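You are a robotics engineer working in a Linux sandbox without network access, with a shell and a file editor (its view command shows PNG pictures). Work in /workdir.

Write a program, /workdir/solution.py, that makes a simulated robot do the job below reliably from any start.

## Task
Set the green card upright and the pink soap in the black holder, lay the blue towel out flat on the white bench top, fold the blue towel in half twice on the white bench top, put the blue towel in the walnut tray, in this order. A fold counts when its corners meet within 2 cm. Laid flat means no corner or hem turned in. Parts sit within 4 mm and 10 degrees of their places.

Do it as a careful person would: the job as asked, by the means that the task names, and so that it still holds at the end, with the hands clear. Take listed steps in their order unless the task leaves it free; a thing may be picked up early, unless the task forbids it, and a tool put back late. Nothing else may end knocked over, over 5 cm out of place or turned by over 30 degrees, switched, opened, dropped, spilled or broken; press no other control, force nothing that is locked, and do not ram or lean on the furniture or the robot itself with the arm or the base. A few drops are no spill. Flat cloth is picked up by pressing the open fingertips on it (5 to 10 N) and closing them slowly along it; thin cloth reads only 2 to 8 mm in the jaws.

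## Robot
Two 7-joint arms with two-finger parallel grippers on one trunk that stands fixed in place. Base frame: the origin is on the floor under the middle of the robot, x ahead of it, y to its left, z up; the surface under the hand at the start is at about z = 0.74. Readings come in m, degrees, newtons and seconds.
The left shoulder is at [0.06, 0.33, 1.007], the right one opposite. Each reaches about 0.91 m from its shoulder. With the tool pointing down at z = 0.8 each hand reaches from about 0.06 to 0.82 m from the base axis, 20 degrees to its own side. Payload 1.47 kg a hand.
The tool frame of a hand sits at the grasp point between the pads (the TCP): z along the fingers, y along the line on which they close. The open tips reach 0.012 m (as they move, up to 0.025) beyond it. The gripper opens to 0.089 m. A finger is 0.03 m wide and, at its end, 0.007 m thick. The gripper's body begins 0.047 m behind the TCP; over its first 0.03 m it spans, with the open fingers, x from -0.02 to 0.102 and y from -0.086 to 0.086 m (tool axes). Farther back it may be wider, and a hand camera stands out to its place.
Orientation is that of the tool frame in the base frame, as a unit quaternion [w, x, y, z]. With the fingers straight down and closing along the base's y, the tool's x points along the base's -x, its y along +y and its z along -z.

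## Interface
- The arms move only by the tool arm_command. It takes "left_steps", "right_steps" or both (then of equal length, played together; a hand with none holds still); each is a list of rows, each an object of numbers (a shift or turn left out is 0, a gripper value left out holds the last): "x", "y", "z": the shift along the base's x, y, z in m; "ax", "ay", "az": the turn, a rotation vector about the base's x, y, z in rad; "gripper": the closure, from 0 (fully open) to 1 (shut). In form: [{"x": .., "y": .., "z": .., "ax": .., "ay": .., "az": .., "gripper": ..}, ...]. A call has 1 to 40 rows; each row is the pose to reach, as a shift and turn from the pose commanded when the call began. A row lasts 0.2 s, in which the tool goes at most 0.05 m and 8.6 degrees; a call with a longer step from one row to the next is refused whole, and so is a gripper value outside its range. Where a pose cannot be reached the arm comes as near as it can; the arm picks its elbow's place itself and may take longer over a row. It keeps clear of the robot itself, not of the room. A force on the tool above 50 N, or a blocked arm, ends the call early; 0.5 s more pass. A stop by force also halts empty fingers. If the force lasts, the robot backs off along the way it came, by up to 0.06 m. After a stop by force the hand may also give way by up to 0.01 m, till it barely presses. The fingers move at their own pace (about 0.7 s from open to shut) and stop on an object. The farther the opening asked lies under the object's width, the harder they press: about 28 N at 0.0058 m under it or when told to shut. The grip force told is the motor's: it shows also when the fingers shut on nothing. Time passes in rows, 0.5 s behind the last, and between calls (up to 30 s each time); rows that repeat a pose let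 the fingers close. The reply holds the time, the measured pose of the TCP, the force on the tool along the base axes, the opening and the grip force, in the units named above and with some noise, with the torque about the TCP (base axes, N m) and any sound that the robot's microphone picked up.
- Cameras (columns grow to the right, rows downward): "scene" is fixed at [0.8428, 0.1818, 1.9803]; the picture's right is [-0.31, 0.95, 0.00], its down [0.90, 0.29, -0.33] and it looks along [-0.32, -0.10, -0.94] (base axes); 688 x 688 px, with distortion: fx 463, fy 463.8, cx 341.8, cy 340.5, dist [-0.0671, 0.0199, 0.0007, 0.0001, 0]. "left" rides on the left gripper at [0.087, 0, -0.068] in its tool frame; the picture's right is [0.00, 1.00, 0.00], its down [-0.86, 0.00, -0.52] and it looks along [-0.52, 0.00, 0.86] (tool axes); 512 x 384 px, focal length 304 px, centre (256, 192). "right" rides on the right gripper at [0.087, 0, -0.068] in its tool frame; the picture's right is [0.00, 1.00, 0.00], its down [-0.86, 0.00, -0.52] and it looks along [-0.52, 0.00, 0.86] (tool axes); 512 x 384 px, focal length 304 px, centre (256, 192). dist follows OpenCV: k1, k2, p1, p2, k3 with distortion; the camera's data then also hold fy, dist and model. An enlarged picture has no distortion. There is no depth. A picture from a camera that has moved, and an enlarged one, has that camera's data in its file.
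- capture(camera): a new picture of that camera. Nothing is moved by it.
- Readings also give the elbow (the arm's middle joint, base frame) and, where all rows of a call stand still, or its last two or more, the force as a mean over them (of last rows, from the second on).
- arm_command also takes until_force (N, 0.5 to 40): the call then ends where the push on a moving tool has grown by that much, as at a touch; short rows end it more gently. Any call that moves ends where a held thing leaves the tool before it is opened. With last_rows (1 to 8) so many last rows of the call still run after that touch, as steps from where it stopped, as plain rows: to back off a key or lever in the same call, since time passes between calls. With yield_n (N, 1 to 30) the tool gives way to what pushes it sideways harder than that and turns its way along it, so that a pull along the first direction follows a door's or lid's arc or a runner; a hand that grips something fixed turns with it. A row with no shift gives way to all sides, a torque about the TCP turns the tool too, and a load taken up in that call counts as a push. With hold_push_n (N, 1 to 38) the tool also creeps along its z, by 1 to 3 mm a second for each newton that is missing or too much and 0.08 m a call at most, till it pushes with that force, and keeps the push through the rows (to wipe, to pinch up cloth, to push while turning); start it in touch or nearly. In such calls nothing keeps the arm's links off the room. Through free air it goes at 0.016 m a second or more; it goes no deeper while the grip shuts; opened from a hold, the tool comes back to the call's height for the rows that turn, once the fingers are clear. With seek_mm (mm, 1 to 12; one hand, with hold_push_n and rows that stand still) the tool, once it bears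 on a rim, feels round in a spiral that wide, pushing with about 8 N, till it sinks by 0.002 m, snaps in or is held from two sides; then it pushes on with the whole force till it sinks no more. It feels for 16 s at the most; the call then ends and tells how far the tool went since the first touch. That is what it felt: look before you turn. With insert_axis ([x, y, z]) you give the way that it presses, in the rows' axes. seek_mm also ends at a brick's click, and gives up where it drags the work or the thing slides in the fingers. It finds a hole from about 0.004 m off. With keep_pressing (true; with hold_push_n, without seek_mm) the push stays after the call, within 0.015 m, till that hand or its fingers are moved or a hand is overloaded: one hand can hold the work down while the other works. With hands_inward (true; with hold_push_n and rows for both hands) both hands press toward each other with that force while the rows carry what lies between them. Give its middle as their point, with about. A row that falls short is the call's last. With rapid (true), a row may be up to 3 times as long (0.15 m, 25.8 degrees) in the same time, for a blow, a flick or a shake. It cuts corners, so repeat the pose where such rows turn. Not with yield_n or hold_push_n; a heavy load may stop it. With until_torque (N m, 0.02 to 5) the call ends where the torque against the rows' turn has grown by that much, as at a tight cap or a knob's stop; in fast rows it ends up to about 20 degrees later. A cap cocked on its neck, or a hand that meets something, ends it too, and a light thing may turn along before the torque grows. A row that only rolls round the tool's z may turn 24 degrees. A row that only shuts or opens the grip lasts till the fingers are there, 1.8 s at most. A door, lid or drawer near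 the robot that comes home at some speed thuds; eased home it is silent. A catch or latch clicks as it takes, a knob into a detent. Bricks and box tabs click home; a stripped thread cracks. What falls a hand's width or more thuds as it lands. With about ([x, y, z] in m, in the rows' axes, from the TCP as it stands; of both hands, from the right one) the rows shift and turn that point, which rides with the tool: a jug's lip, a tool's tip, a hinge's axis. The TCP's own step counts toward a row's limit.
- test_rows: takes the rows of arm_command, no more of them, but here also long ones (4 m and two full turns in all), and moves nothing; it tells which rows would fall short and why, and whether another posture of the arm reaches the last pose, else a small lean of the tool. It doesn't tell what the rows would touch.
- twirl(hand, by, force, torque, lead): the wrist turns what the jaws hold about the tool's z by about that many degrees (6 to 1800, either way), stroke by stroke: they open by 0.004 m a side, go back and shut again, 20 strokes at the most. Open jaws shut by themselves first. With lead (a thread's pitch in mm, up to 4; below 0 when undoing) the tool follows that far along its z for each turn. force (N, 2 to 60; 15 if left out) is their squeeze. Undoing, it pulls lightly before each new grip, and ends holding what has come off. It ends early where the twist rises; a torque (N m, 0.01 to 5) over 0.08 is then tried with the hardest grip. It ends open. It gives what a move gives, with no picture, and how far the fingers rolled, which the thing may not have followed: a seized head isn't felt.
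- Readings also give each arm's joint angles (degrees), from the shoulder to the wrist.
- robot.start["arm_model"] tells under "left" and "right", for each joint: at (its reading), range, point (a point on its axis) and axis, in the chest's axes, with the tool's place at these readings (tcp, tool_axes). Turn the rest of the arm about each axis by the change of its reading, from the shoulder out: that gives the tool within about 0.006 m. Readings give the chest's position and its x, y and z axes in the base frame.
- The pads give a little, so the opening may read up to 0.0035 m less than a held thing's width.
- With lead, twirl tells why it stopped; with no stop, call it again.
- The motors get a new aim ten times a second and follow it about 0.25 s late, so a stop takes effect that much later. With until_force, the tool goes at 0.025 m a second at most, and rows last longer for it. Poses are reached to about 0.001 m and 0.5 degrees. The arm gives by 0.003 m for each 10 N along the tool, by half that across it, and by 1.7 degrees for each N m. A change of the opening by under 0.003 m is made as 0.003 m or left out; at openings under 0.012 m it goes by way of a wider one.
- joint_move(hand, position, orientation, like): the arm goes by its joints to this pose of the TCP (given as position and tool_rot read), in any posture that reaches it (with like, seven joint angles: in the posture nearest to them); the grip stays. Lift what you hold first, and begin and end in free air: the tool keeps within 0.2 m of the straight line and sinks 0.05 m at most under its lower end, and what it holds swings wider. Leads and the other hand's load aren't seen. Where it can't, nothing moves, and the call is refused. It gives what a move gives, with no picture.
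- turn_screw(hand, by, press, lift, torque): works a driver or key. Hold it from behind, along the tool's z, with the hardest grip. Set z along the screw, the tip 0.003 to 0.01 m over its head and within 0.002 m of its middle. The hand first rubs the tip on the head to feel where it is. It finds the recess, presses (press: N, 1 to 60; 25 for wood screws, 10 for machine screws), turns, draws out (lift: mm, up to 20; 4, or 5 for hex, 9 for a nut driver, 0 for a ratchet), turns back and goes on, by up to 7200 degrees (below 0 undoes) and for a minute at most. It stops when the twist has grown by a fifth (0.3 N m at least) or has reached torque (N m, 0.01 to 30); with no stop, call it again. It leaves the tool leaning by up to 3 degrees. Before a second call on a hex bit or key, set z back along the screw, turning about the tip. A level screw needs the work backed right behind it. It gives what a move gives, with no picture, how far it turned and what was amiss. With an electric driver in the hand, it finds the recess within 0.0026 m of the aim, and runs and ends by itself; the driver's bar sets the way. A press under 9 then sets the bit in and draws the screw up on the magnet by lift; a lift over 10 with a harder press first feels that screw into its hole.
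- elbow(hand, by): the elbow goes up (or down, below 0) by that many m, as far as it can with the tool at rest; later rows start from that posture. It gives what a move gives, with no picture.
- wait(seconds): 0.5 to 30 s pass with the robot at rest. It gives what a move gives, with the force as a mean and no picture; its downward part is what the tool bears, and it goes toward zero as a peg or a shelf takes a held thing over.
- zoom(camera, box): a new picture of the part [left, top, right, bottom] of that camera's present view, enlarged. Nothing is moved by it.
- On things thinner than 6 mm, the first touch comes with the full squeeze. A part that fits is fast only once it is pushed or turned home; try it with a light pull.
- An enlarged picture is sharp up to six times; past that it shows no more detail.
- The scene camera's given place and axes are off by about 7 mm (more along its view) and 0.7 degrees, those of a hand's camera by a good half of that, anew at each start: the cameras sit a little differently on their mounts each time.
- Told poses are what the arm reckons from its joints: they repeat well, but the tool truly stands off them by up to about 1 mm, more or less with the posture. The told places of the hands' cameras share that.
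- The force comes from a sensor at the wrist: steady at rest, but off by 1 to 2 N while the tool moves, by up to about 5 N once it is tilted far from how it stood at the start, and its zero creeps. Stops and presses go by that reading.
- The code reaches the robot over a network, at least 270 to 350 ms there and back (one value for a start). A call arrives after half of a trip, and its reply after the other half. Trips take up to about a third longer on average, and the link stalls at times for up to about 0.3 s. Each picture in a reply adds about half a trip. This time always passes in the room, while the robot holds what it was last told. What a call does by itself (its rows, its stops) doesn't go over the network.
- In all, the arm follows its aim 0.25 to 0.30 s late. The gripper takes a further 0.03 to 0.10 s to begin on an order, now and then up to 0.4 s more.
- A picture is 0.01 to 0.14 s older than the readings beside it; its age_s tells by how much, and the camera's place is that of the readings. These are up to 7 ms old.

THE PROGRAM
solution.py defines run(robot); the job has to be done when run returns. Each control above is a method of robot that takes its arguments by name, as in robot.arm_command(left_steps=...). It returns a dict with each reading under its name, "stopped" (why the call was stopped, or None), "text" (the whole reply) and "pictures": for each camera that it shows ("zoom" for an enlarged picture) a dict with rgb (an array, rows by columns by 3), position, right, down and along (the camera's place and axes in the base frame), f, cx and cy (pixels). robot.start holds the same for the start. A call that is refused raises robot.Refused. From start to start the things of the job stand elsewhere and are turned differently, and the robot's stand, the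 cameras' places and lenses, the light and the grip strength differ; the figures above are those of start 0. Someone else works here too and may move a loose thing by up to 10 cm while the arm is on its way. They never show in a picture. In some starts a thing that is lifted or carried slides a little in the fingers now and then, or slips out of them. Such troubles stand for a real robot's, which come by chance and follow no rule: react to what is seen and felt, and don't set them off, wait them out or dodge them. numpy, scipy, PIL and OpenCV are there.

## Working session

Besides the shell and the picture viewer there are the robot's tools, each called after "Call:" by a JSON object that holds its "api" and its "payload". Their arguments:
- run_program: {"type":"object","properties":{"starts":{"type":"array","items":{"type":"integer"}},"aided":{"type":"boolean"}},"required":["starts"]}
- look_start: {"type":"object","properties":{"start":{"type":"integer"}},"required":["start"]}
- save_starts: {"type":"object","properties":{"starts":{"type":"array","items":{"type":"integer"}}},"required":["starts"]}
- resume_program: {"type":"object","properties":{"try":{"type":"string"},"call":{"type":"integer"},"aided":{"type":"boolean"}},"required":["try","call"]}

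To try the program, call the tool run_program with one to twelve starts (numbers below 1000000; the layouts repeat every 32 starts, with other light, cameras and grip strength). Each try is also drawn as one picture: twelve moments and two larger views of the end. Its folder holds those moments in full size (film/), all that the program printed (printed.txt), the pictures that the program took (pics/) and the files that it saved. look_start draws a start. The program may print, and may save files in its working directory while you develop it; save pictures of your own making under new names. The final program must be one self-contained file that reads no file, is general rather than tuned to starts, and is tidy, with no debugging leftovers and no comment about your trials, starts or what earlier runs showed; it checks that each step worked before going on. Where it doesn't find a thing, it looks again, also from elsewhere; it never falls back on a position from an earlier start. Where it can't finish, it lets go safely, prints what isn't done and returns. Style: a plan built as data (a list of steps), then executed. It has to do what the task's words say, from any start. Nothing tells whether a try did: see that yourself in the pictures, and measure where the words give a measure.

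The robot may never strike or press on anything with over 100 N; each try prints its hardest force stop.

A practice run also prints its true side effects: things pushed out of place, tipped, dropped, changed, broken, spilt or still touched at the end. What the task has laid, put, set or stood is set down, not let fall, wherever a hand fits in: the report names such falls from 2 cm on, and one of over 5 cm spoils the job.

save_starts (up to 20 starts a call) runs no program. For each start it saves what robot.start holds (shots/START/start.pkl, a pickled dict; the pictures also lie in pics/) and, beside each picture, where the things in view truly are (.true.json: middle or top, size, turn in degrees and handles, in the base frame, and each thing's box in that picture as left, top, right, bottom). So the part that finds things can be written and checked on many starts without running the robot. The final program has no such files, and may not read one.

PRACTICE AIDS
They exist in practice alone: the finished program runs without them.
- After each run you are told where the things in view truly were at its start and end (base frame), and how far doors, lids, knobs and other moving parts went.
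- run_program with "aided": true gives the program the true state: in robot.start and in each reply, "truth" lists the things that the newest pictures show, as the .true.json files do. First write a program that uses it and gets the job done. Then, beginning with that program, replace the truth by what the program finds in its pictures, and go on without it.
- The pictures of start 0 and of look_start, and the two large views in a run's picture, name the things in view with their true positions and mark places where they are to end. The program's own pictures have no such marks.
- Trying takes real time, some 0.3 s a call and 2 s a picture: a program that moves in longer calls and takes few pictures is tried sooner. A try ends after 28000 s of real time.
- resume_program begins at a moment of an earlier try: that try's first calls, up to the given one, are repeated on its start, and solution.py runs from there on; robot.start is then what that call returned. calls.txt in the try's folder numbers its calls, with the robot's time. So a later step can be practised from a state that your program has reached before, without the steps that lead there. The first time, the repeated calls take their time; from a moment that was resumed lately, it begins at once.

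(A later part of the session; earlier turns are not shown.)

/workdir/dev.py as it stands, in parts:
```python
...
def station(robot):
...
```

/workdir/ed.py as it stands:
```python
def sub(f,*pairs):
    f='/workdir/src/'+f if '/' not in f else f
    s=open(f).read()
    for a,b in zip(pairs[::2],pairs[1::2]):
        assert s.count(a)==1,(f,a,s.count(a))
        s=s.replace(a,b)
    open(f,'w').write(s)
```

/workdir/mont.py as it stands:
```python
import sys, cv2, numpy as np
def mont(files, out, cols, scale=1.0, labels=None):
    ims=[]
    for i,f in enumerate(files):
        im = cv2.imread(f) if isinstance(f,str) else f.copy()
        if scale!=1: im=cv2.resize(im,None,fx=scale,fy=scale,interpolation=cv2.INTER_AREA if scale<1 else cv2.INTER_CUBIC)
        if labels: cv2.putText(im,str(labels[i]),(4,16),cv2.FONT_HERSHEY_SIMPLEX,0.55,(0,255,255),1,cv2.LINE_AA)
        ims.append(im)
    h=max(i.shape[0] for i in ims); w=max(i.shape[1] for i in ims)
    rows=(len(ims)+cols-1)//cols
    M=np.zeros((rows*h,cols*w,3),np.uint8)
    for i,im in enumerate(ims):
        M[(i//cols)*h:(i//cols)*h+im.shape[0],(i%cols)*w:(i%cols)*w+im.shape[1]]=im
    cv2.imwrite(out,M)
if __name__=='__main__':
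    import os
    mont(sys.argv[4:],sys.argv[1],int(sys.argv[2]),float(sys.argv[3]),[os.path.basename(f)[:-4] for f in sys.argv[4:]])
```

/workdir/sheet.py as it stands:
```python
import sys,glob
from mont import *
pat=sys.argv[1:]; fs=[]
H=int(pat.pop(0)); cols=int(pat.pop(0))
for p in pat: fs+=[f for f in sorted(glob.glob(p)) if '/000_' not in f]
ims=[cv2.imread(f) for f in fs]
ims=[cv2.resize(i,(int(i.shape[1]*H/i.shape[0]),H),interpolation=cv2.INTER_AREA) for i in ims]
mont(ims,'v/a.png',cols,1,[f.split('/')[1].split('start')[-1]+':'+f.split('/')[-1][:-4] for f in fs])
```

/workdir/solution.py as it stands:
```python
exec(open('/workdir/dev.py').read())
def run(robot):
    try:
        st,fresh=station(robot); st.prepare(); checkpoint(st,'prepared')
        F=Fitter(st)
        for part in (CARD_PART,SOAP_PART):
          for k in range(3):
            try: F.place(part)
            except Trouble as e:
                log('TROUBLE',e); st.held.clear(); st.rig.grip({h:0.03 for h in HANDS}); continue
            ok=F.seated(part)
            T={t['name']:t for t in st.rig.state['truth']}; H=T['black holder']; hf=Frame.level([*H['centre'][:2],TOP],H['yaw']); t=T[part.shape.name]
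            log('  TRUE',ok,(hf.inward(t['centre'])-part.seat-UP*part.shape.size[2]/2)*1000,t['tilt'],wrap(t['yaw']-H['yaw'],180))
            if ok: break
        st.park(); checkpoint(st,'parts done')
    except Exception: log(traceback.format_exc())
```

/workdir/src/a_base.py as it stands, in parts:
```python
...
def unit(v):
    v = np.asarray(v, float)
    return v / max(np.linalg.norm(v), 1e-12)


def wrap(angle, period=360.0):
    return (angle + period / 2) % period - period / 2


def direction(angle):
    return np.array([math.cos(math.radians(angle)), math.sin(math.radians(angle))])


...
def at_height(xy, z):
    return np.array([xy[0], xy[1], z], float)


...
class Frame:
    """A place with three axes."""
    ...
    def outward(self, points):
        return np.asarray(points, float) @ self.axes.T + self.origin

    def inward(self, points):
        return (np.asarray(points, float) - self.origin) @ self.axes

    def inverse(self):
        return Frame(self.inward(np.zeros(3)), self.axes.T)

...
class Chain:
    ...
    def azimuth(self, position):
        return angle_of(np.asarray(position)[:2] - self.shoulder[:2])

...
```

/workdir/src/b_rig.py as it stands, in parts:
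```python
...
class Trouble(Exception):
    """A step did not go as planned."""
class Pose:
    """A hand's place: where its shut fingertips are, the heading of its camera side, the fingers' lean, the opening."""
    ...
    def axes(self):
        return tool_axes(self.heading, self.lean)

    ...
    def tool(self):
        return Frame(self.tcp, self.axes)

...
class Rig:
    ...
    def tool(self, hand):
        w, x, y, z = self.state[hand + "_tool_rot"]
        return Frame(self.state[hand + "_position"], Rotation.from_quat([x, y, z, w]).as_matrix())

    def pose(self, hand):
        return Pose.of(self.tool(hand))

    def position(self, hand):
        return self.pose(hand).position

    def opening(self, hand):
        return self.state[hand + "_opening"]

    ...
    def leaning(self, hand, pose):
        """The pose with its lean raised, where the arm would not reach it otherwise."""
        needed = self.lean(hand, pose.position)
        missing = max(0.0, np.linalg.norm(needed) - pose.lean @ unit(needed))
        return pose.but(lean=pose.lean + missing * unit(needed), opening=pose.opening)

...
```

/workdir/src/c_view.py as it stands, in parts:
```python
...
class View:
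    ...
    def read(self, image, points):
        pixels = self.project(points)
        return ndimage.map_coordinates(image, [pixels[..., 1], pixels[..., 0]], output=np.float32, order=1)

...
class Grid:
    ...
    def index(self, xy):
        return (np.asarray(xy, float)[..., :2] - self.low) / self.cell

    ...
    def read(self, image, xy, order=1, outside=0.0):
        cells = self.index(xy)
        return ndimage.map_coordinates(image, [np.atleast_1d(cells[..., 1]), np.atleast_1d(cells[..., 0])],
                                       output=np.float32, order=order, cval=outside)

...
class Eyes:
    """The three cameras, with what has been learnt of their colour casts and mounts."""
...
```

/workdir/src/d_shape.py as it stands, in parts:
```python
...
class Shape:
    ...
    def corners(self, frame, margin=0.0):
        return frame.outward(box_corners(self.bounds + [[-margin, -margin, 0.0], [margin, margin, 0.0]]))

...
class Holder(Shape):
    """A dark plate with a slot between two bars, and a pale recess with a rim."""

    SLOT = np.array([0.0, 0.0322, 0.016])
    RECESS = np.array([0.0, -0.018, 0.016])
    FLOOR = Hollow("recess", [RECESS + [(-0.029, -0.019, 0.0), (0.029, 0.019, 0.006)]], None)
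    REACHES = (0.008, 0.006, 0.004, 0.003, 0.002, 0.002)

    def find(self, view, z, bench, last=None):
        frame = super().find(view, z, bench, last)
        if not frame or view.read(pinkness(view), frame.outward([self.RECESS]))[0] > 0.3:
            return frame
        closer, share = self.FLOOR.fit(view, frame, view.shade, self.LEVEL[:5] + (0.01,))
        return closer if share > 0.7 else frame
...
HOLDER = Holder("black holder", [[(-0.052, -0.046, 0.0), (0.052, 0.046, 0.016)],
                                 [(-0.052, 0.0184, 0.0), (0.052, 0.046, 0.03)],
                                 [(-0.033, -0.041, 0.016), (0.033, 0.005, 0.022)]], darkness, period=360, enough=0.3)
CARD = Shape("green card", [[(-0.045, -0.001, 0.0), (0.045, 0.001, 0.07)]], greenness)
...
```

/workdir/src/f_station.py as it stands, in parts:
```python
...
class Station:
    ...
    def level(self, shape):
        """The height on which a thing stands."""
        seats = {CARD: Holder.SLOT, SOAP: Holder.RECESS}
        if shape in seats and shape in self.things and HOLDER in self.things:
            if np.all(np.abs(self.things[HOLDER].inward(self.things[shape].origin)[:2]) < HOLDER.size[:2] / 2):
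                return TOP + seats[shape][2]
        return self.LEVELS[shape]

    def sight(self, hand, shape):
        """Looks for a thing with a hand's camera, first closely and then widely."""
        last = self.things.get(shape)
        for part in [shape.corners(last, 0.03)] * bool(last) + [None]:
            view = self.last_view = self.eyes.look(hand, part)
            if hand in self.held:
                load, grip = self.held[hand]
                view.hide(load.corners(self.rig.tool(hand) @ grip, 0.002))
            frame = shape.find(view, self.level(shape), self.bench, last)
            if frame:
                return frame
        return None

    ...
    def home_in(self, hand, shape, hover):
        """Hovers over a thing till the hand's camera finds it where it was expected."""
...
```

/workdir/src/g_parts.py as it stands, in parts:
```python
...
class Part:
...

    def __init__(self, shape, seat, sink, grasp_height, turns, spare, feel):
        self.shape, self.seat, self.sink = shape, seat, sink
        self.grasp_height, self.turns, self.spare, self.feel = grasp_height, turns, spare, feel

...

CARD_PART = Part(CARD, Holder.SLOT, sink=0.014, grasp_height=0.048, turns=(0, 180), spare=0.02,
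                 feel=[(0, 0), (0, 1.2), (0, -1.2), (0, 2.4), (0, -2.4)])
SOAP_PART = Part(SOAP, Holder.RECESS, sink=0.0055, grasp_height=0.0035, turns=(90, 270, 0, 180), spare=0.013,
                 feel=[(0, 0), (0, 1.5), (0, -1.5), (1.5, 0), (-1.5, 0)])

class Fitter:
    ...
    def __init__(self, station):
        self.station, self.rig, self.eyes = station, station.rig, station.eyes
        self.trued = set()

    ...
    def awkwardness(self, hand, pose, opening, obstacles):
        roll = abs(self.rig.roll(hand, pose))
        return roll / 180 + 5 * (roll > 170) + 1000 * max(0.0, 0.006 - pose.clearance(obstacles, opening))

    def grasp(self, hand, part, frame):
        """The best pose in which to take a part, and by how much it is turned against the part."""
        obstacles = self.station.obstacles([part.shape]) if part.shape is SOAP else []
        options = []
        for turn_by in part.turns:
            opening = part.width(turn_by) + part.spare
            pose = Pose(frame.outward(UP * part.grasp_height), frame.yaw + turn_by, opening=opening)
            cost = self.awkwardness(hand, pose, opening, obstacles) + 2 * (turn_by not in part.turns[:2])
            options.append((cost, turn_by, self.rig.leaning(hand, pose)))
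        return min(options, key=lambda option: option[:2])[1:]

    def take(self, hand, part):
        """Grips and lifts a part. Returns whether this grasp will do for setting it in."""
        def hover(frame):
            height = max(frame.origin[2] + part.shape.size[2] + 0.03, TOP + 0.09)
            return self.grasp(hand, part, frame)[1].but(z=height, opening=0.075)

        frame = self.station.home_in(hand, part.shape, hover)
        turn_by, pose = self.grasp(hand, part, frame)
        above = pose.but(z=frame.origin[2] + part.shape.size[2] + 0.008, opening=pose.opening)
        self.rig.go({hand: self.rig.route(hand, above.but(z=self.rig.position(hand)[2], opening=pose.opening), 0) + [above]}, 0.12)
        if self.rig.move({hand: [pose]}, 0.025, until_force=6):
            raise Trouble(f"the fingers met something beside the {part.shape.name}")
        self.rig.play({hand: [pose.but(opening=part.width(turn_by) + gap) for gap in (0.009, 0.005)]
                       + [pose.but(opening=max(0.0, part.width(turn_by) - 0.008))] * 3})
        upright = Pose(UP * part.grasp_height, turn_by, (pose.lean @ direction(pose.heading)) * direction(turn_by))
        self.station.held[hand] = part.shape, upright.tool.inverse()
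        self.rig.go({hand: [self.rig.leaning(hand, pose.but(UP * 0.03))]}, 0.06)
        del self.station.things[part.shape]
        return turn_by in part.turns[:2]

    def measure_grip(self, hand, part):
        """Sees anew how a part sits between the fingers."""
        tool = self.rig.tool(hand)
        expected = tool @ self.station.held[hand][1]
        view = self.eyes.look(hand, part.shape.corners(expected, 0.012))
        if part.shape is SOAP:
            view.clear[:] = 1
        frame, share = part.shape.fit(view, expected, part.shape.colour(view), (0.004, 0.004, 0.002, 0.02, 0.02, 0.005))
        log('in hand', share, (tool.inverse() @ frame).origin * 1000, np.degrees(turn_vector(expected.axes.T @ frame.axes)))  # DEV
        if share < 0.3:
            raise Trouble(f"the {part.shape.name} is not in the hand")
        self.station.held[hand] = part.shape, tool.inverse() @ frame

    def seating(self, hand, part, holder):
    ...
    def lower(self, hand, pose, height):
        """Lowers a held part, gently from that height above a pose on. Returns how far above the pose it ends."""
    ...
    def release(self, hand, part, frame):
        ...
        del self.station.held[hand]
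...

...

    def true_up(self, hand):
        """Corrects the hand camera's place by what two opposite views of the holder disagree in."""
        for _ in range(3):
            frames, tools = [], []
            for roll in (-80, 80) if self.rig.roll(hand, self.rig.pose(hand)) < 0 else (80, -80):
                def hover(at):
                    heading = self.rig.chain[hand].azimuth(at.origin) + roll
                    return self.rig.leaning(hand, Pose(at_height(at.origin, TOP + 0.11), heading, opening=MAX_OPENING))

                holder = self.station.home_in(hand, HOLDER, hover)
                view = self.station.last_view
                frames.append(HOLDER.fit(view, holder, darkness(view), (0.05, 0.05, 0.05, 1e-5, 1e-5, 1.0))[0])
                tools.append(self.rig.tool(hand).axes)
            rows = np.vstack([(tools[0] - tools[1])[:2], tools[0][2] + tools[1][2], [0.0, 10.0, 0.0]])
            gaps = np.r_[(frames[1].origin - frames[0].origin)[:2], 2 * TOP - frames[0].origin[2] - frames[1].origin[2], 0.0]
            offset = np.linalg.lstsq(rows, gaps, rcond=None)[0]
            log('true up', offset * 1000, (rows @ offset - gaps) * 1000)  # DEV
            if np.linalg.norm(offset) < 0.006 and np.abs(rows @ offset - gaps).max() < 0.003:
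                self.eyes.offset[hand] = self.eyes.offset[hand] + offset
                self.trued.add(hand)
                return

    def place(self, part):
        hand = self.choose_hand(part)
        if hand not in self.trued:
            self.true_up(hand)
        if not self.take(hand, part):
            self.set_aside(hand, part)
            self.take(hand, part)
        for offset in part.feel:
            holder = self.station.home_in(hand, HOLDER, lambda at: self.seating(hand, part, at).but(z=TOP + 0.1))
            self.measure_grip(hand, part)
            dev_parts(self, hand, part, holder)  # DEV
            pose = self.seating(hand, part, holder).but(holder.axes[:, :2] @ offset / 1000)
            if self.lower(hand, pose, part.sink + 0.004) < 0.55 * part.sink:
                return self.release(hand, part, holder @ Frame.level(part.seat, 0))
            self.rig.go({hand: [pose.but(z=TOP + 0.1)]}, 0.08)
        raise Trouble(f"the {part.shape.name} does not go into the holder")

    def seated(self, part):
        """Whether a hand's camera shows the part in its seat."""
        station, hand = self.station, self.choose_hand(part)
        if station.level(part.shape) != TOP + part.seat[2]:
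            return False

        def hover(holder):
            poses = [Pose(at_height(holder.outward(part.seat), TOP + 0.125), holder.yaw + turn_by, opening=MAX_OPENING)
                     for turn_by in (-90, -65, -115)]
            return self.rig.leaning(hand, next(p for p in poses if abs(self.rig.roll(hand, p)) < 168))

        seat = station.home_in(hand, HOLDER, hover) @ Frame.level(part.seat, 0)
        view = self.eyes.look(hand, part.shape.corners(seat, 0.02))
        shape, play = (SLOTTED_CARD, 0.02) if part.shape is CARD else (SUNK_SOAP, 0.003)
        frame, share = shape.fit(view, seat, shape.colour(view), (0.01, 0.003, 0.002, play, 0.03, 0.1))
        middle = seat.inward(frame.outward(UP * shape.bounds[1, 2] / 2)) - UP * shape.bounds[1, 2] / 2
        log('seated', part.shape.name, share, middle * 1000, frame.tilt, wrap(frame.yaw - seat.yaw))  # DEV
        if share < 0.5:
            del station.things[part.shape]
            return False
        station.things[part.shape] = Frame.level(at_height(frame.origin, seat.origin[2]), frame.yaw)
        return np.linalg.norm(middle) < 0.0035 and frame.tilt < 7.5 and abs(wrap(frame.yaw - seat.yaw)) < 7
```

```bash
cd /workdir && python3 - <<'E'
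from ed import sub
sub('d_shape.py','[(-0.029, -0.019, 0.0), (0.029, 0.019, 0.006)]','[(-0.0286, -0.0186, 0.0), (0.0286, 0.0186, 0.006)]')
sub('f_station.py','for part in [shape.corners(last, 0.03)] * bool(last) + [None]:','for part in [shape.corners(last, 0.03), None] if last else [None]:')
s=open('src/g_parts.py').read()
a=s.index('    def true_up'); b=s.index('    def place(')
s=s[:a]+'''    def true_up(self, hand):
        """Corrects the hand camera's distance from the fingertips by what two opposite views of the holder disagree in."""
        line = unit(Eyes.FINGERTIPS.mean(0) - self.eyes.mount[hand].origin)
        for _ in range(3):
            places, drifts = [], []
            for roll in (-80, 80) if self.rig.roll(hand, self.rig.pose(hand)) < 0 else (80, -80):
                def hover(at):
                    heading = self.rig.chain[hand].azimuth(at.origin) + roll
                    return self.rig.leaning(hand, Pose(at_height(at.origin, TOP + 0.11), heading, opening=MAX_OPENING))

                places.append(self.station.home_in(hand, HOLDER, hover).outward(Holder.RECESS))
                ray, shift = places[-1] - self.station.last_view.position, self.rig.tool(hand).axes @ line
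                drifts.append(shift - ray * shift[2] / ray[2])
            gap, drift = places[1] - places[0], drifts[0] - drifts[1]
            distance = gap @ drift / (drift @ drift)
            log('true up', distance * 1000, (distance * drift - gap) * 1000)  # DEV
            if abs(distance) < 0.012 and np.linalg.norm(distance * drift - gap) < 0.004:
                self.eyes.offset[hand] = self.eyes.offset[hand] + distance * line
                self.trued.add(hand)
                return

    def slide_card(self, hand):
        """Shifts the card along the slot by as much as it was seen to be off."""
        seat = self.station.things[HOLDER] @ Frame.level(Holder.SLOT, 0)
        error = seat.inward(self.station.things[CARD].origin)[0] * seat.axes[:, 0]
        self.take(hand, CARD_PART, lift=0.004)
        self.lower(hand, self.rig.pose(hand).but(-error - UP * 0.004), 0.004)
        self.release(hand, CARD_PART, seat)

'''+s[b:]
open('src/g_parts.py','w').write(s)
sub('g_parts.py','def take(self, hand, part):','def take(self, hand, part, lift=0.03):','pose.but(UP * 0.03))]}, 0.06)','pose.but(UP * lift))]}, 0.06)',
'''            self.true_up(hand)
''','''            self.true_up(hand)
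        if part.shape is CARD and self.station.level(CARD) == TOP + part.seat[2]:
            return self.slide_card(hand)
''',
'''        return np.linalg.norm(middle) < 0.0035 and frame.tilt < 7.5 and abs(wrap(frame.yaw - seat.yaw)) < 7''',
'''        return np.all(np.abs(middle) < part.leeway) and frame.tilt < 7.5 and abs(wrap(frame.yaw - seat.yaw)) < 7''',
'def __init__(self, shape, seat, sink, grasp_height, turns, spare, feel):\n        self.shape, self.seat, self.sink = shape, seat, sink','def __init__(self, shape, seat, sink, leeway, grasp_height, turns, spare, feel):\n        self.shape, self.seat, self.sink, self.leeway = shape, seat, sink, leeway',
'''sink=0.014, grasp_height=0.048, turns=(0, 180), spare=0.02,
                 feel=''','''sink=0.014, leeway=(0.0025, 0.004, 0.004), grasp_height=0.048, turns=(0, 180),
                 spare=0.02, feel=''',
'''sink=0.0055, grasp_height=0.0035, turns=(90, 270, 0, 180), spare=0.013,
                 feel=''','''sink=0.0055, leeway=(0.004, 0.007, 0.004), grasp_height=0.0035,
                 turns=(90, 270, 0, 180), spare=0.013, feel=''')
E
```

```text
(no output)
```

Call:
{"api": "run_program", "payload": {"starts": [34,41,50,61], "aided": true}}

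```text
start 34: the program ran to its end; ended at 109 s after 52 calls; force stops 0; side effects: none; picture: runs/046_start34/film.png
truly, at the start (base frame, m): black holder middle [0.267, 0.375, 0.755], turned 178.0 degrees; green card middle [0.566, 0.242, 0.783], turned -87.0 degrees; pink soap middle [0.379, 0.397, 0.749], turned -124.0 degrees; blue towel middle [0.366, 0.051, 0.763], its own corners [[0.279, -0.007, 0.743], [0.441, -0.019, 0.743], [0.366, 0.184, 0.743], [0.297, -0.022, 0.766]], 27% lying open; white bench top top [0.529, 0.0, 0.74], turned -90.0 degrees; tray top [0.427, -0.377, 0.745], turned -92.0 degrees; cream card middle [0.608, 0.244, 0.783], turned -87.0 degrees; red card middle [0.65, 0.246, 0.783], turned -87.0 degrees; oak card rack middle [0.608, 0.244, 0.751], turned -87.0 degrees
truly, at the end (base frame, m): black holder middle [0.267, 0.375, 0.755], turned 178.0 degrees; green card middle [0.264, 0.343, 0.791], turned -3.0 degrees; pink soap middle [0.269, 0.394, 0.765], turned -2.0 degrees; blue towel middle [0.366, 0.051, 0.763], its own corners [[0.279, -0.007, 0.743], [0.441, -0.019, 0.743], [0.366, 0.184, 0.743], [0.297, -0.022, 0.766]], 27% lying open; white bench top top [0.529, 0.0, 0.74], turned -90.0 degrees; tray top [0.427, -0.377, 0.745], turned -92.0 degrees; walnut tray middle [0.427, -0.377, 0.752], turned -92.0 degrees

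start 41: the program ran to its end; ended at 254 s after 156 calls; force stops 0; side effects: none; picture: runs/046_start41/film.png
truly, at the start (base frame, m): black holder middle [0.455, 0.616, 0.755], turned -88.0 degrees; green card middle [0.721, 0.648, 0.783], turned -125.0 degrees; pink soap middle [0.482, 0.729, 0.749], turned -147.0 degrees; blue towel middle [0.595, 0.305, 0.762], its own corners [[0.529, 0.284, 0.743], [0.642, 0.208, 0.743], [0.679, 0.441, 0.743], [0.498, 0.257, 0.777]], 27% lying open; white bench top top [0.679, 0.3, 0.74], turned -90.0 degrees; tray top [0.526, -0.005, 0.745], turned -98.0 degrees; walnut tray middle [0.526, -0.005, 0.752], turned -98.0 degrees
truly, at the end (base frame, m): black holder middle [0.455, 0.616, 0.755], turned -88.0 degrees; green card middle [0.487, 0.617, 0.791], turned -89.0 degrees; pink soap middle [0.45, 0.617, 0.77], turned 96.0 degrees; blue towel middle [0.595, 0.305, 0.762], its own corners [[0.529, 0.284, 0.743], [0.642, 0.208, 0.743], [0.679, 0.441, 0.743], [0.498, 0.257, 0.777]], 27% lying open; white bench top top [0.679, 0.3, 0.74], turned -90.0 degrees; tray top [0.526, -0.005, 0.745], turned -98.0 degrees

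start 50: the program ran to its end; ended at 136 s after 72 calls; force stops 0; side effects: none; picture: runs/046_start50/film.png
truly, at the start (base frame, m): black holder middle [0.375, 0.327, 0.755], turned 20.0 degrees; green card middle [0.586, 0.4, 0.783], turned -118.0 degrees; pink soap middle [0.393, 0.44, 0.749], turned 114.0 degrees; blue towel middle [0.482, 0.09, 0.761], its own corners [[0.405, 0.053, 0.743], [0.551, 0.006, 0.743], [0.531, 0.248, 0.743], [0.359, 0.046, 0.762]], 28% lying open; white bench top top [0.629, 0.0, 0.74], turned -90.0 degrees; tray top [0.511, -0.291, 0.745], turned -63.0 degrees; cream card middle [0.623, 0.38, 0.783], turned -118.0 degrees; walnut tray middle [0.511, -0.291, 0.752], turned -63.0 degrees; red card middle [0.66, 0.36, 0.783], turned -118.0 degrees; oak card rack middle [0.623, 0.38, 0.751], turned -118.0 degrees
truly, at the end (base frame, m): black holder middle [0.375, 0.327, 0.755], turned 20.0 degrees; green card middle [0.363, 0.356, 0.791], turned -160.0 degrees; pink soap middle [0.382, 0.309, 0.765], turned 20.0 degrees; blue towel middle [0.482, 0.09, 0.761], its own corners [[0.405, 0.053, 0.743], [0.551, 0.006, 0.743], [0.531, 0.248, 0.743], [0.359, 0.046, 0.762]], 28% lying open; white bench top top [0.629, 0.0, 0.74], turned -90.0 degrees; tray top [0.511, -0.291, 0.745], turned -63.0 degrees; walnut tray middle [0.511, -0.291, 0.752], turned -63.0 degrees; cream card middle [0.624, 0.38, 0.783], turned -118.0 degrees; oak card rack middle [0.624, 0.38, 0.751], turned -118.0 degrees

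start 61: the program ran to its end; ended at 137 s after 67 calls; force stops 0; side effects: none; picture: runs/046_start61/film.png
truly, at the start (base frame, m): black holder middle [0.453, -0.002, 0.755], turned 137.0 degrees; green card middle [0.67, -0.126, 0.783], turned -56.0 degrees; pink soap middle [0.69, 0.018, 0.749], turned 166.0 degrees; blue towel middle [0.596, -0.31, 0.762], its own corners [[0.519, -0.314, 0.743], [0.633, -0.405, 0.743], [0.697, -0.177, 0.743], [0.48, -0.308, 0.79]], 27% lying open; white bench top top [0.729, -0.4, 0.74], turned -90.0 degrees; tray top [0.561, -0.777, 0.745], turned -85.0 degrees; walnut tray middle [0.561, -0.777, 0.752], turned -85.0 degrees
truly, at the end (base frame, m): black holder middle [0.453, -0.002, 0.755], turned 137.0 degrees; green card middle [0.431, -0.027, 0.791], turned -43.0 degrees; pink soap middle [0.766, 0.005, 0.749], turned 169.0 degrees; blue towel middle [0.596, -0.31, 0.762], its own corners [[0.519, -0.314, 0.743], [0.633, -0.405, 0.743], [0.697, -0.177, 0.743], [0.48, -0.309, 0.79]], 27% lying open; white bench top top [0.729, -0.4, 0.74], turned -90.0 degrees; tray top [0.561, -0.777, 0.745], turned -85.0 degrees
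```

```bash
cd /workdir && for s in 34 41 50 61; do echo == $s; cat runs/046_start$s/log.txt | cut -c1-150; done
```

```text
== 34
[24 rt19] CK 11 prepared
true up -2.2197274592001395 [-1.8137 -0.3871  0.0005]
in hand 1.0 [ 1.8322 -0.4137 72.7339] [0.1569 0.1503 0.0001]
   err(tool axes) held [ 1.109   0.1623 -0.5601] holder [-0.1999 -1.0827 -0.0034]
lowered [-0.1845 -0.1406  0.8707] [-0.1 -0.3  0.5] stopped in row 13 (l
seated green card 0.9925373134328358 [ 1.906  -0.6265  0.5092] 1.8467873463994289 -0.5231646497287841
  TRUE True [ 1.8814 -0.1148  0.    ] 0 -1.0
in hand 0.823076923076923 [ 0.2466  0.3849 27.7193] [ 0.9526  0.1411 -0.011 ]
   err(tool axes) held [ 0.7695  0.5366 -1.8798] holder [ 1.1667  0.9257 -0.0024]
lowered [ 0.6493 -0.3567  1.687 ] [ 0.   0.4 -0.3] stopped in row 7 (le
seated pink soap 1.0 [-0.7281 -4.9411  2.1256] 0.043564329037694416 0.3472623091603566
  TRUE True [-1.3357 -1.0582 -0.5   ] 0 0.0
[109 rt100] CK 52 parts done
== 41
[28 rt22] CK 13 prepared
true up -1.4782696999776987 [0.7195 0.5009 0.0007]
in hand 1.0 [-5.1764  0.7232 72.6849] [ 0.213  -0.0738 -0.011 ]
   err(tool axes) held [ 0.0694  0.0416 -0.3305] holder [-0.6924 -0.4227 -0.0856]
lowered [0.4988 0.4663 0.5221] [0.3 0.2 0.4] stopped in row 13 (l
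seated green card 0.9925373134328358 [ 0.8958 -0.6743  1.7905] 1.440865436027461 -0.26396527820367055
  TRUE True [ 0.1174 -0.1846  0.    ] 0 -1.0
in hand 0.8615384615384616 [ 0.6352  0.5126 27.2755] [-0.9791  0.1418  0.0009]
   err(tool axes) held [ 0.4896 -0.0511 -1.7223] holder [ 0.2245  0.5866 -0.0018]
lowered [0.0392 0.1829 5.4418] [ 0.4 -0.1  0.2] stopped in row 6 (le
in hand 0.7846153846153846 [ 1.1001  0.0331 29.9003] [-0.3884 -0.021  -0.0006]
   err(tool axes) held [ 1.5082 -0.2875 -2.9955] holder [0.6232 0.4214 0.0072]
lowered [-0.6923 -0.4656  9.1399] [-0.3 -0.1  0.1] stopped in row 3 (le
in hand 0.7846153846153846 [ 1.2802  0.4384 32.6805] [-0.3098 -0.2211 -0.024 ]
   err(tool axes) held [ 1.4114  0.06   -3.5275] holder [0.204  0.7569 0.0064]
lowered [0.251  0.0039 3.3704] [0.1 0.1 0.2] stopped in row 6 (le
in hand 0.7923076923076923 [ 0.8253  0.5556 33.3564] [-0.5386 -0.0394 -0.0109]
   err(tool axes) held [ 1.1116  0.0096 -2.9494] holder [0.1921 0.5474 0.0035]
lowered [-0.2593  0.8109  5.1024] [ 0.1  0.6 -0.4] stopped in row 5 (le
in hand 0.8153846153846154 [ 0.4398  0.0137 33.3009] [-0.4496  0.0436 -0.0057]
   err(tool axes) held [ 1.2943 -0.7095 -2.2897] holder [0.1458 0.273  0.0043]
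lowered [-0.0806 -0.5357  3.3546] [-0.2  0.   0.4] stopped in row 7 (le
TROUBLE the pink soap does not go into the holder
TROUBLE the pink soap is not to be seen
TROUBLE the pink soap does not stay in view
[254 rt270] CK 156 parts done
== 50
[22 rt19] CK 11 prepared
true up -1.8421711397413212 [-1.7659  0.1668 -0.0001]
in hand 0.9850746268656716 [ 0.8799 -0.3953 72.9872] [-0.1273  0.0275 -0.0468]
   err(tool axes) held [ 1.1965 -0.5235 -0.0122] holder [1.252  1.4905 0.0082]
lowered [-0.0934 -0.477  13.6142] [-0.5 -0.2  1.1] stopped in row 6 (le
in hand 0.9850746268656716 [ 1.2362 -0.423  72.9129] [-0.0486 -0.0209 -0.0138]
   err(tool axes) held [ 2.2232 -0.0982  0.2118] holder [ 1.3369  1.5589 -0.0055]
lowered [ 0.2639  0.2145 -0.0113] [ 0.  -0.2  0.2] stopped in row 13 (l
seated green card 1.0 [-0.7439 -0.9368  1.9174] 1.365267981314965 -0.030093910495480714
  TRUE True [-1.3577 -0.8447  0.    ] 0 0.0
lowered [-0.2803  0.6117  0.0002] [-0.2 -0.4  0. ] stopped in row 5 (le
in hand 0.8615384615384616 [-2.0405 -0.2006 28.2416] [ 0.884  -0.4369  0.0223]
   err(tool axes) held [ 0.3521 -1.0726 -1.3618] holder [ 0.3437 -0.3547 -0.0013]
lowered [ 0.6251 -0.1142  2.3276] [-0.1 -0.1  0.7] stopped in row 8 (le
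seated pink soap 1.0 [ 0.2281 -1.6816  2.9139] 0.23736218462656375 0.14868439584171256
  TRUE True [ 0.4215 -1.3086 -0.5   ] 0 0.0
[136 rt122] CK 72 parts done
== 61
[22 rt19] CK 11 prepared
true up 2.951406242892844 [-0.5826 -0.5165 -0.0005]
in hand 1.0 [ 0.5074  0.8904 72.9067] [ 0.583  -0.0243  0.1385]
   err(tool axes) held [-1.033   0.3942  0.4026] holder [-0.8546  0.7326 -0.0036]
lowered [ 0.3271 -0.0612 -0.1114] [0.3 0.2 0.2] stopped in row 13 (r
seated green card 1.0 [0.0577 0.5198 0.0741] 3.2914006228139856 0.1081321862011464
  TRUE True [-0.9602  1.0878  0.    ] 2 0.0
true up -3.536803328379976 [ 1.2771 -1.0139  0.    ]
in hand 0.0 [ 0.0133 -0.     28.5   ] [0. 0. 0.]
TROUBLE the pink soap is not in the hand
TROUBLE stopped in row 3 (left hand): the held thing left the tool; the commanded pose is now the measured one
TROUBLE stopped in row 3 (left hand): the held thing left the tool; the commanded pose is now the measured one
[137 rt113] CK 67 parts done
```

```bash
cd /workdir && ls runs/046_start41/pics | grep png | tr '\n' ' '; ls runs/046_start61/pics | grep png | tr '\n' ' '; python3 sheet.py 288 5 'runs/046_start41/pics/0[4-9]*_zoom.png' 'runs/046_start61/pics/0[5-9]*_zoom.png'
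```

```text
000_left.png 000_right.png 000_scene.png 004_scene.png 005_zoom.png 006_zoom.png 008_left.png 013_right.png 015_right.png 019_zoom.png 022_zoom.png 025_zoom.png 028_zoom.png 035_zoom.png 037_zoom.png 046_zoom.png 047_zoom.png 049_zoom.png 057_zoom.png 058_zoom.png 066_zoom.png 067_zoom.png 075_zoom.png 076_zoom.png 083_zoom.png 084_zoom.png 091_zoom.png 093_zoom.png 101_zoom.png 102_zoom.png 104_zoom.png 105_zoom.png 106_scene.png 108_zoom.png 109_zoom.png 110_zoom.png 111_zoom.png 112_scene.png 115_left.png 118_left.png 120_left.png 122_left.png 126_right.png 130_zoom.png 131_zoom.png 132_zoom.png 133_zoom.png 134_scene.png 136_zoom.png 137_zoom.png 138_zoom.png 139_zoom.png 140_scene.png 143_left.png 145_left.png 149_zoom.png 150_left.png 153_zoom.png 154_zoom.png 156_zoom.png 157_left.png 159_zoom.png 160_zoom.png 162_zoom.png 164_left.png 166_zoom.png 167_zoom.png 169_zoom.png 170_left.png 172_zoom.png 173_zoom.png 176_zoom.png 177_left.png 179_zoom.png 180_zoom.png 182_zoom.png 183_left.png 000_left.png 000_right.png 000_scene.png 004_scene.png 005_zoom.png 006_zoom.png 008_left.png 012_right.png 017_zoom.png 020_zoom.png 022_zoom.png 030_zoom.png 031_zoom.png 042_zoom.png 043_zoom.png 045_zoom.png 048_zoom.png 050_zoom.png 059_zoom.png 060_zoom.png 064_zoom.png 065_zoom.png 068_zoom.png 076_zoom.png 
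```

View /workdir/v/a.png

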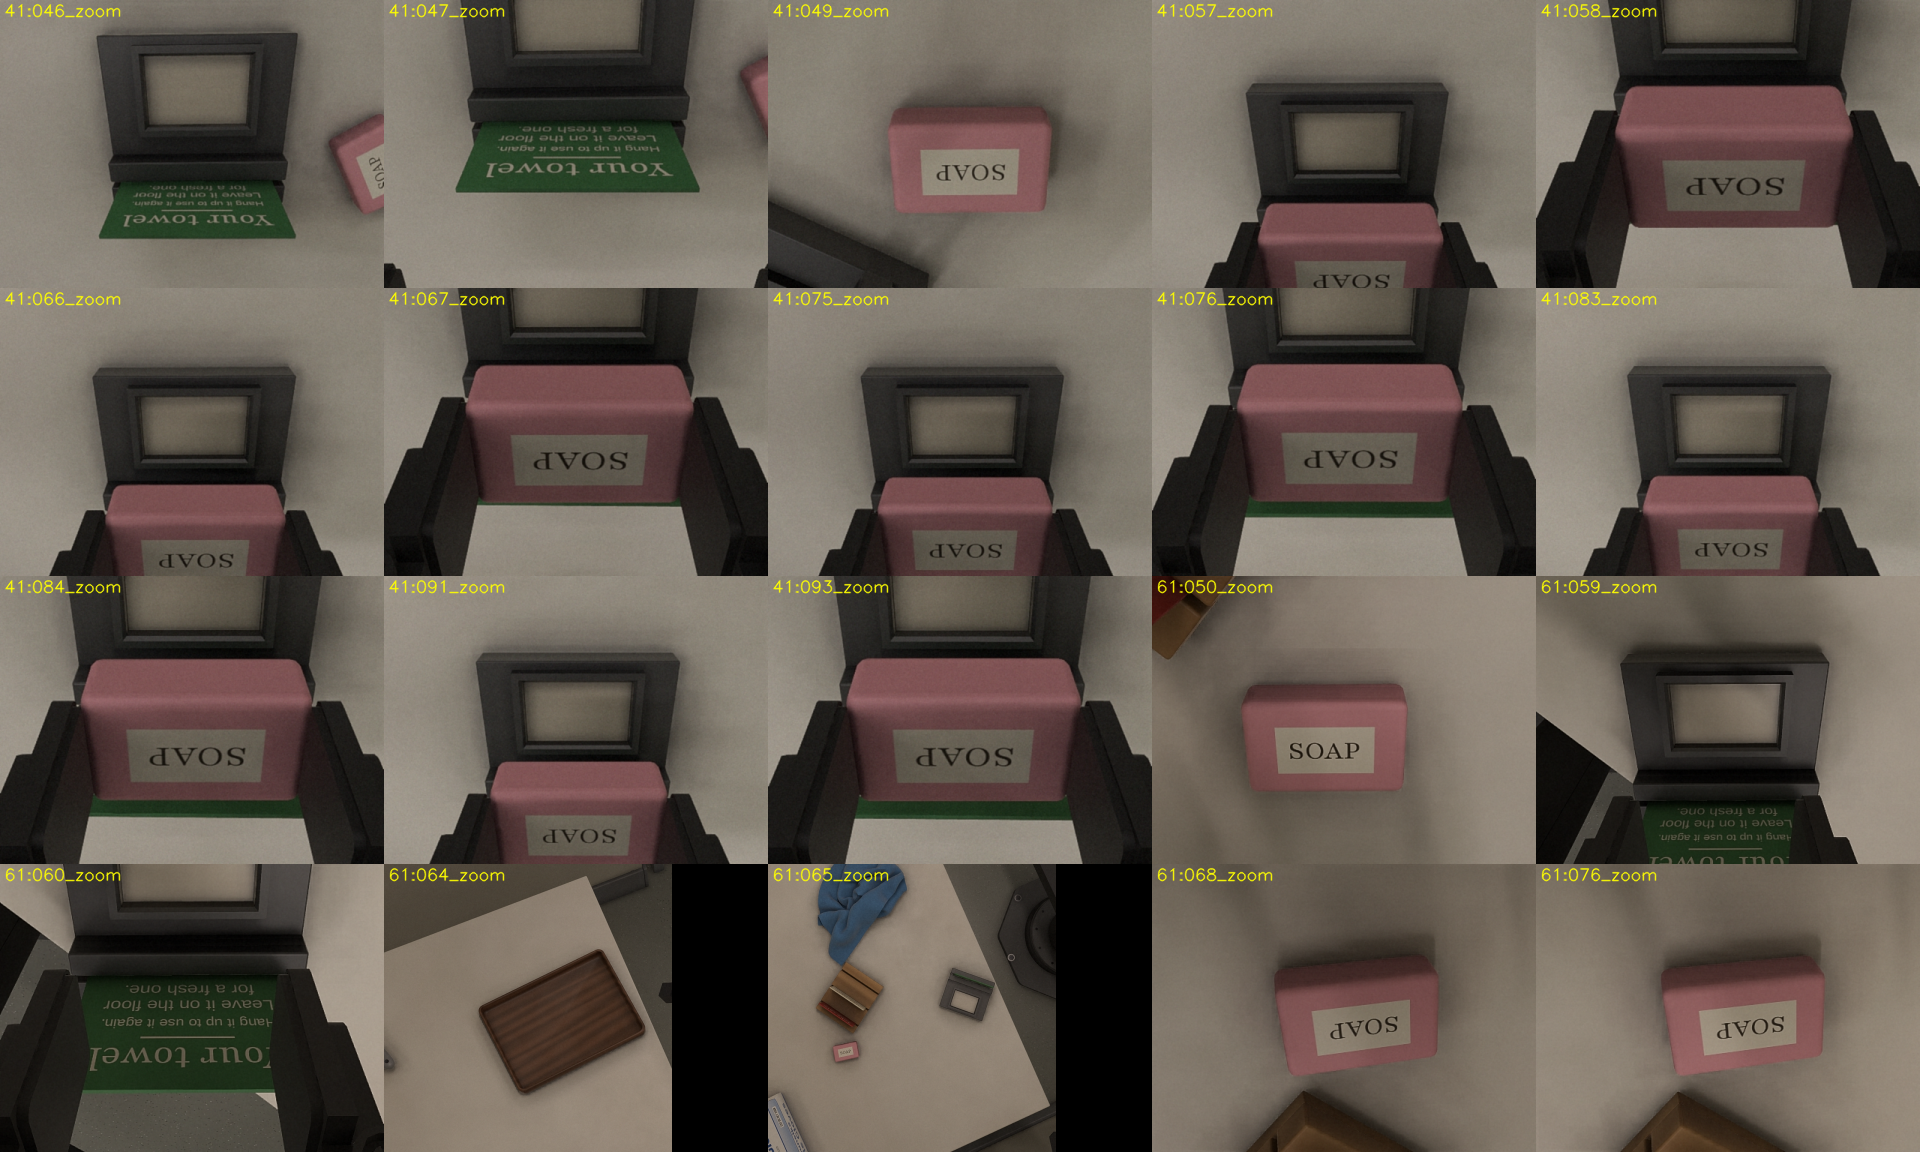

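```bash
cd /workdir && python3 - <<'E'
from ed import sub
sub('g_parts.py',
'''            cost = self.awkwardness(hand, pose, opening, obstacles) + 2 * (turn_by not in part.turns[:2])
            options.append((cost, turn_by, self.rig.leaning(hand, pose)))
''','''            pose = self.rig.leaning(hand, pose)
            uneven = opening * abs(pose.axes[2, 1])
            cost = self.awkwardness(hand, pose, opening, obstacles) + 2 * (turn_by not in part.turns[:2]) + 500 * uneven
            options.append((cost, turn_by, pose.but(UP * max(0.0, uneven / 2 - 0.003), opening=opening)))
''',
'''        upright = Pose(UP * part.grasp_height, turn_by, (pose.lean @ direction(pose.heading)) * direction(turn_by))
        self.station.held[hand] = part.shape, upright.tool.inverse()
        self.rig.go({hand: [self.rig.leaning(hand, pose.but(UP * lift))]}, 0.06)
        del self.station.things[part.shape]
''','''        upright = Pose(UP * (pose.position[2] - frame.origin[2]), turn_by,
                       (pose.lean @ direction(pose.heading)) * direction(turn_by))
        self.station.held[hand], self.depth_error = (part.shape, upright.tool.inverse()), 0.0
        self.measure_grip(hand, part)
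        if part.shape is SOAP:
            self.depth_error = self.station.held[hand][1].origin[2] - upright.tool.inverse().origin[2]
            self.station.held[hand] = part.shape, upright.tool.inverse()
        self.rig.go({hand: [self.rig.leaning(hand, pose.but(UP * lift))]}, 0.06)
        del self.station.things[part.shape]
''',
'''        if share < 0.3:
            raise Trouble(f"the {part.shape.name} is not in the hand")
        self.station.held[hand] = part.shape, tool.inverse() @ frame
''','''        if share < 0.3 or self.rig.opening(hand) < min(part.shape.size[:2]) - 0.005:
            del self.station.held[hand]
            raise Trouble(f"the {part.shape.name} is not in the hand")
        self.station.held[hand] = part.shape, Frame(-UP * self.depth_error, np.eye(3)) @ tool.inverse() @ frame
''',
'self.trued = set()','self.trued, self.depth_error = set(), 0.0',
'feel=[(0, 0), (0, 1.5), (0, -1.5), (1.5, 0), (-1.5, 0)])','feel=[(0, 0), (0, 0), (0, 1.5), (0, -1.5), (1.5, 0), (-1.5, 0)])')
E
```

```text
(no output)
```

```bash
cd /workdir && python3 lay.py
```

```text
(no output)
```

View /workdir/v/a.png

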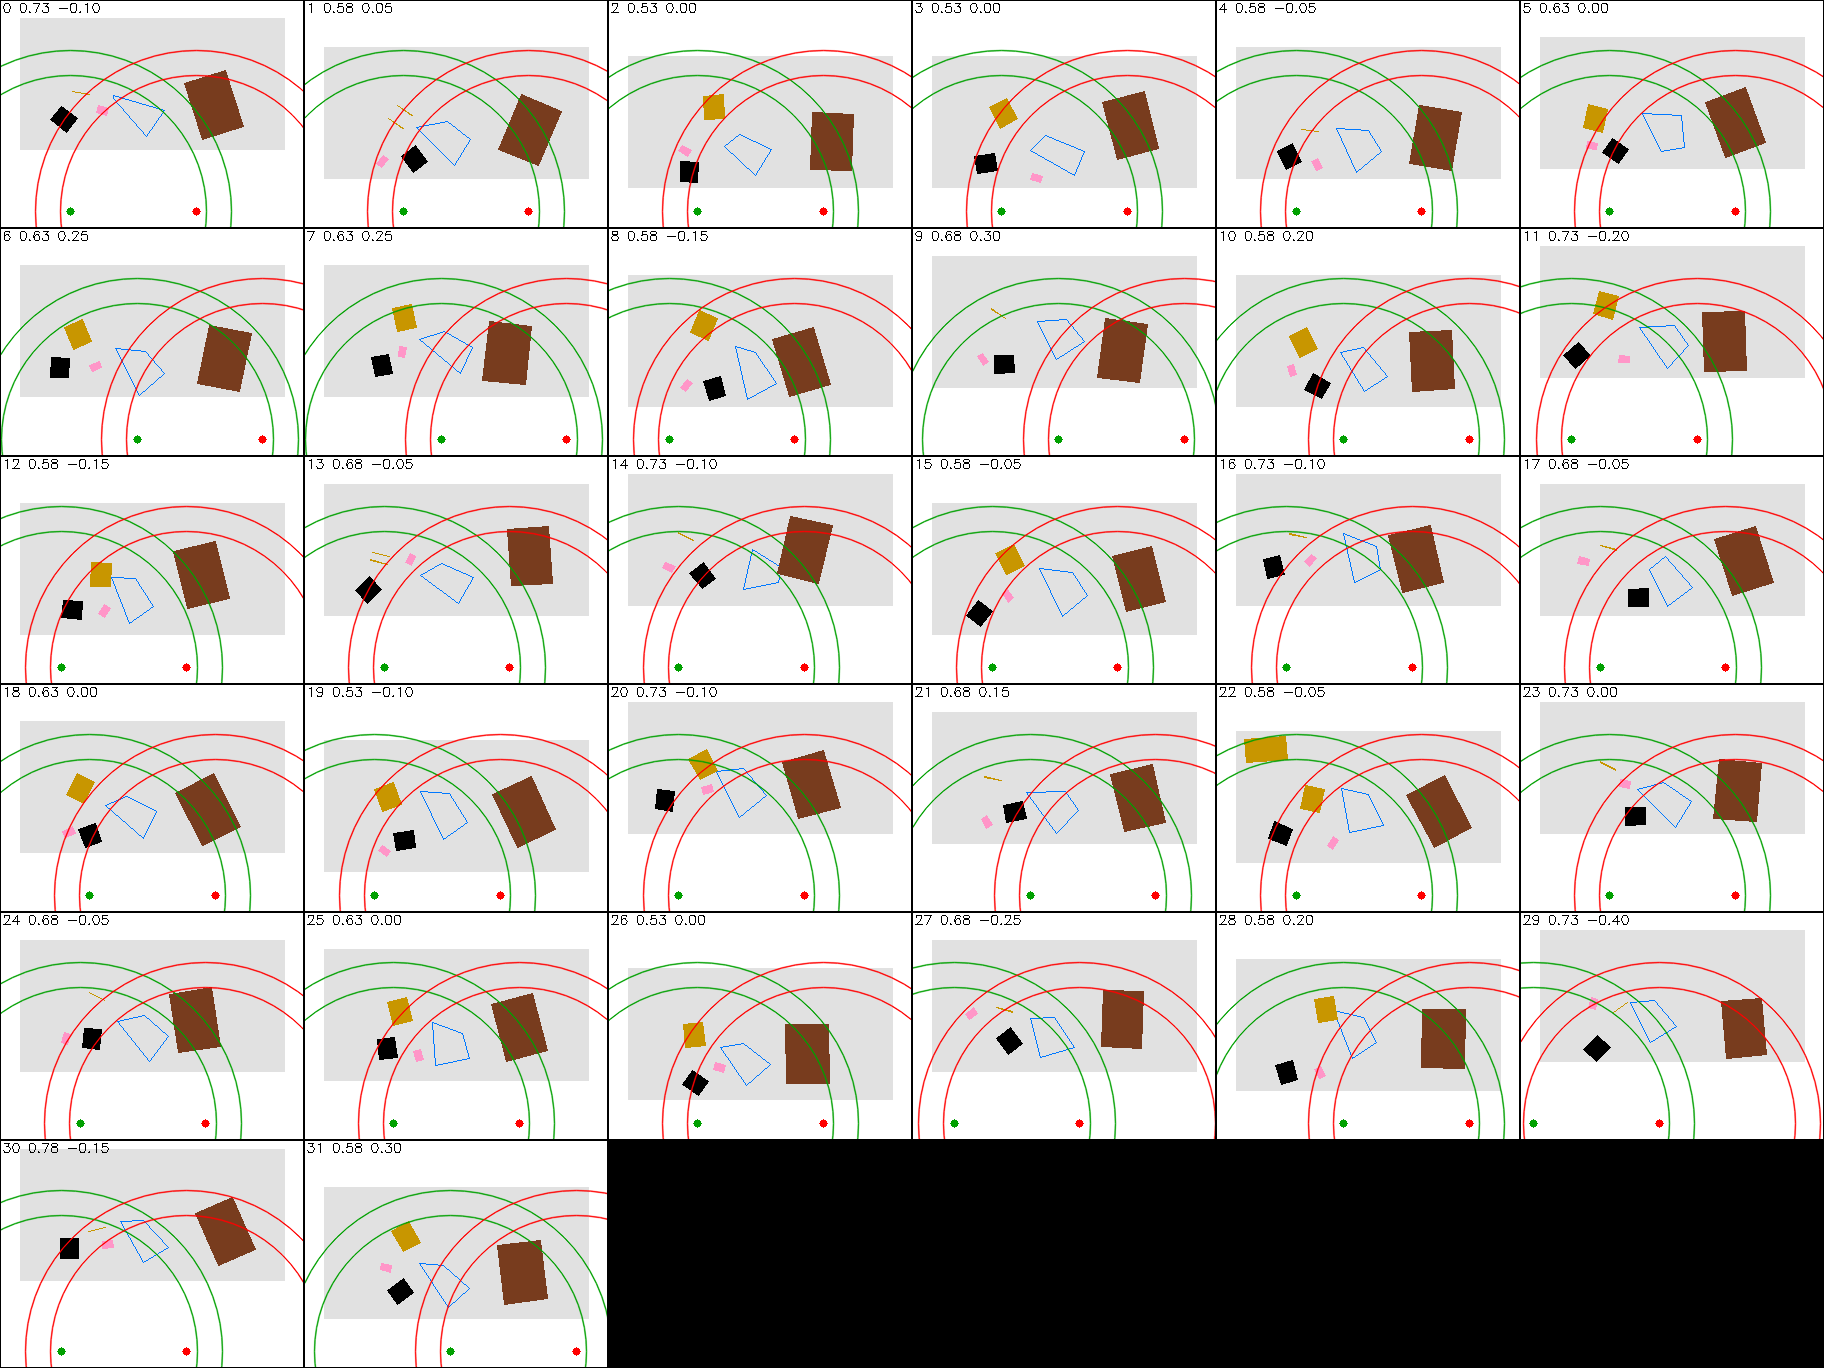

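```bash
cd /workdir && ls runs/040_start*/pics/*zoom.png | head -30 | tr '\n' ' '; cat runs/040_start1/solution.py 2>/dev/null | head -30; ls runs/040_start*/ | head -20; python3 sheet.py 380 5 'runs/040_*/pics/*zoom.png'
```

```text
runs/040_start20/pics/005_zoom.png runs/040_start20/pics/016_zoom.png runs/040_start20/pics/022_zoom.png runs/040_start20/pics/026_zoom.png runs/040_start20/pics/031_zoom.png runs/040_start22/pics/005_zoom.png runs/040_start22/pics/016_zoom.png runs/040_start22/pics/022_zoom.png runs/040_start22/pics/026_zoom.png runs/040_start22/pics/031_zoom.png runs/040_start26/pics/005_zoom.png runs/040_start26/pics/017_zoom.png runs/040_start26/pics/023_zoom.png runs/040_start26/pics/027_zoom.png runs/040_start26/pics/031_zoom.png runs/040_start20/:
calls.txt
film
film.png
log.txt
pics
printed.txt
solution.py

runs/040_start22/:
calls.txt
film
film.png
log.txt
pics
printed.txt
solution.py

runs/040_start26/:
calls.txt
```

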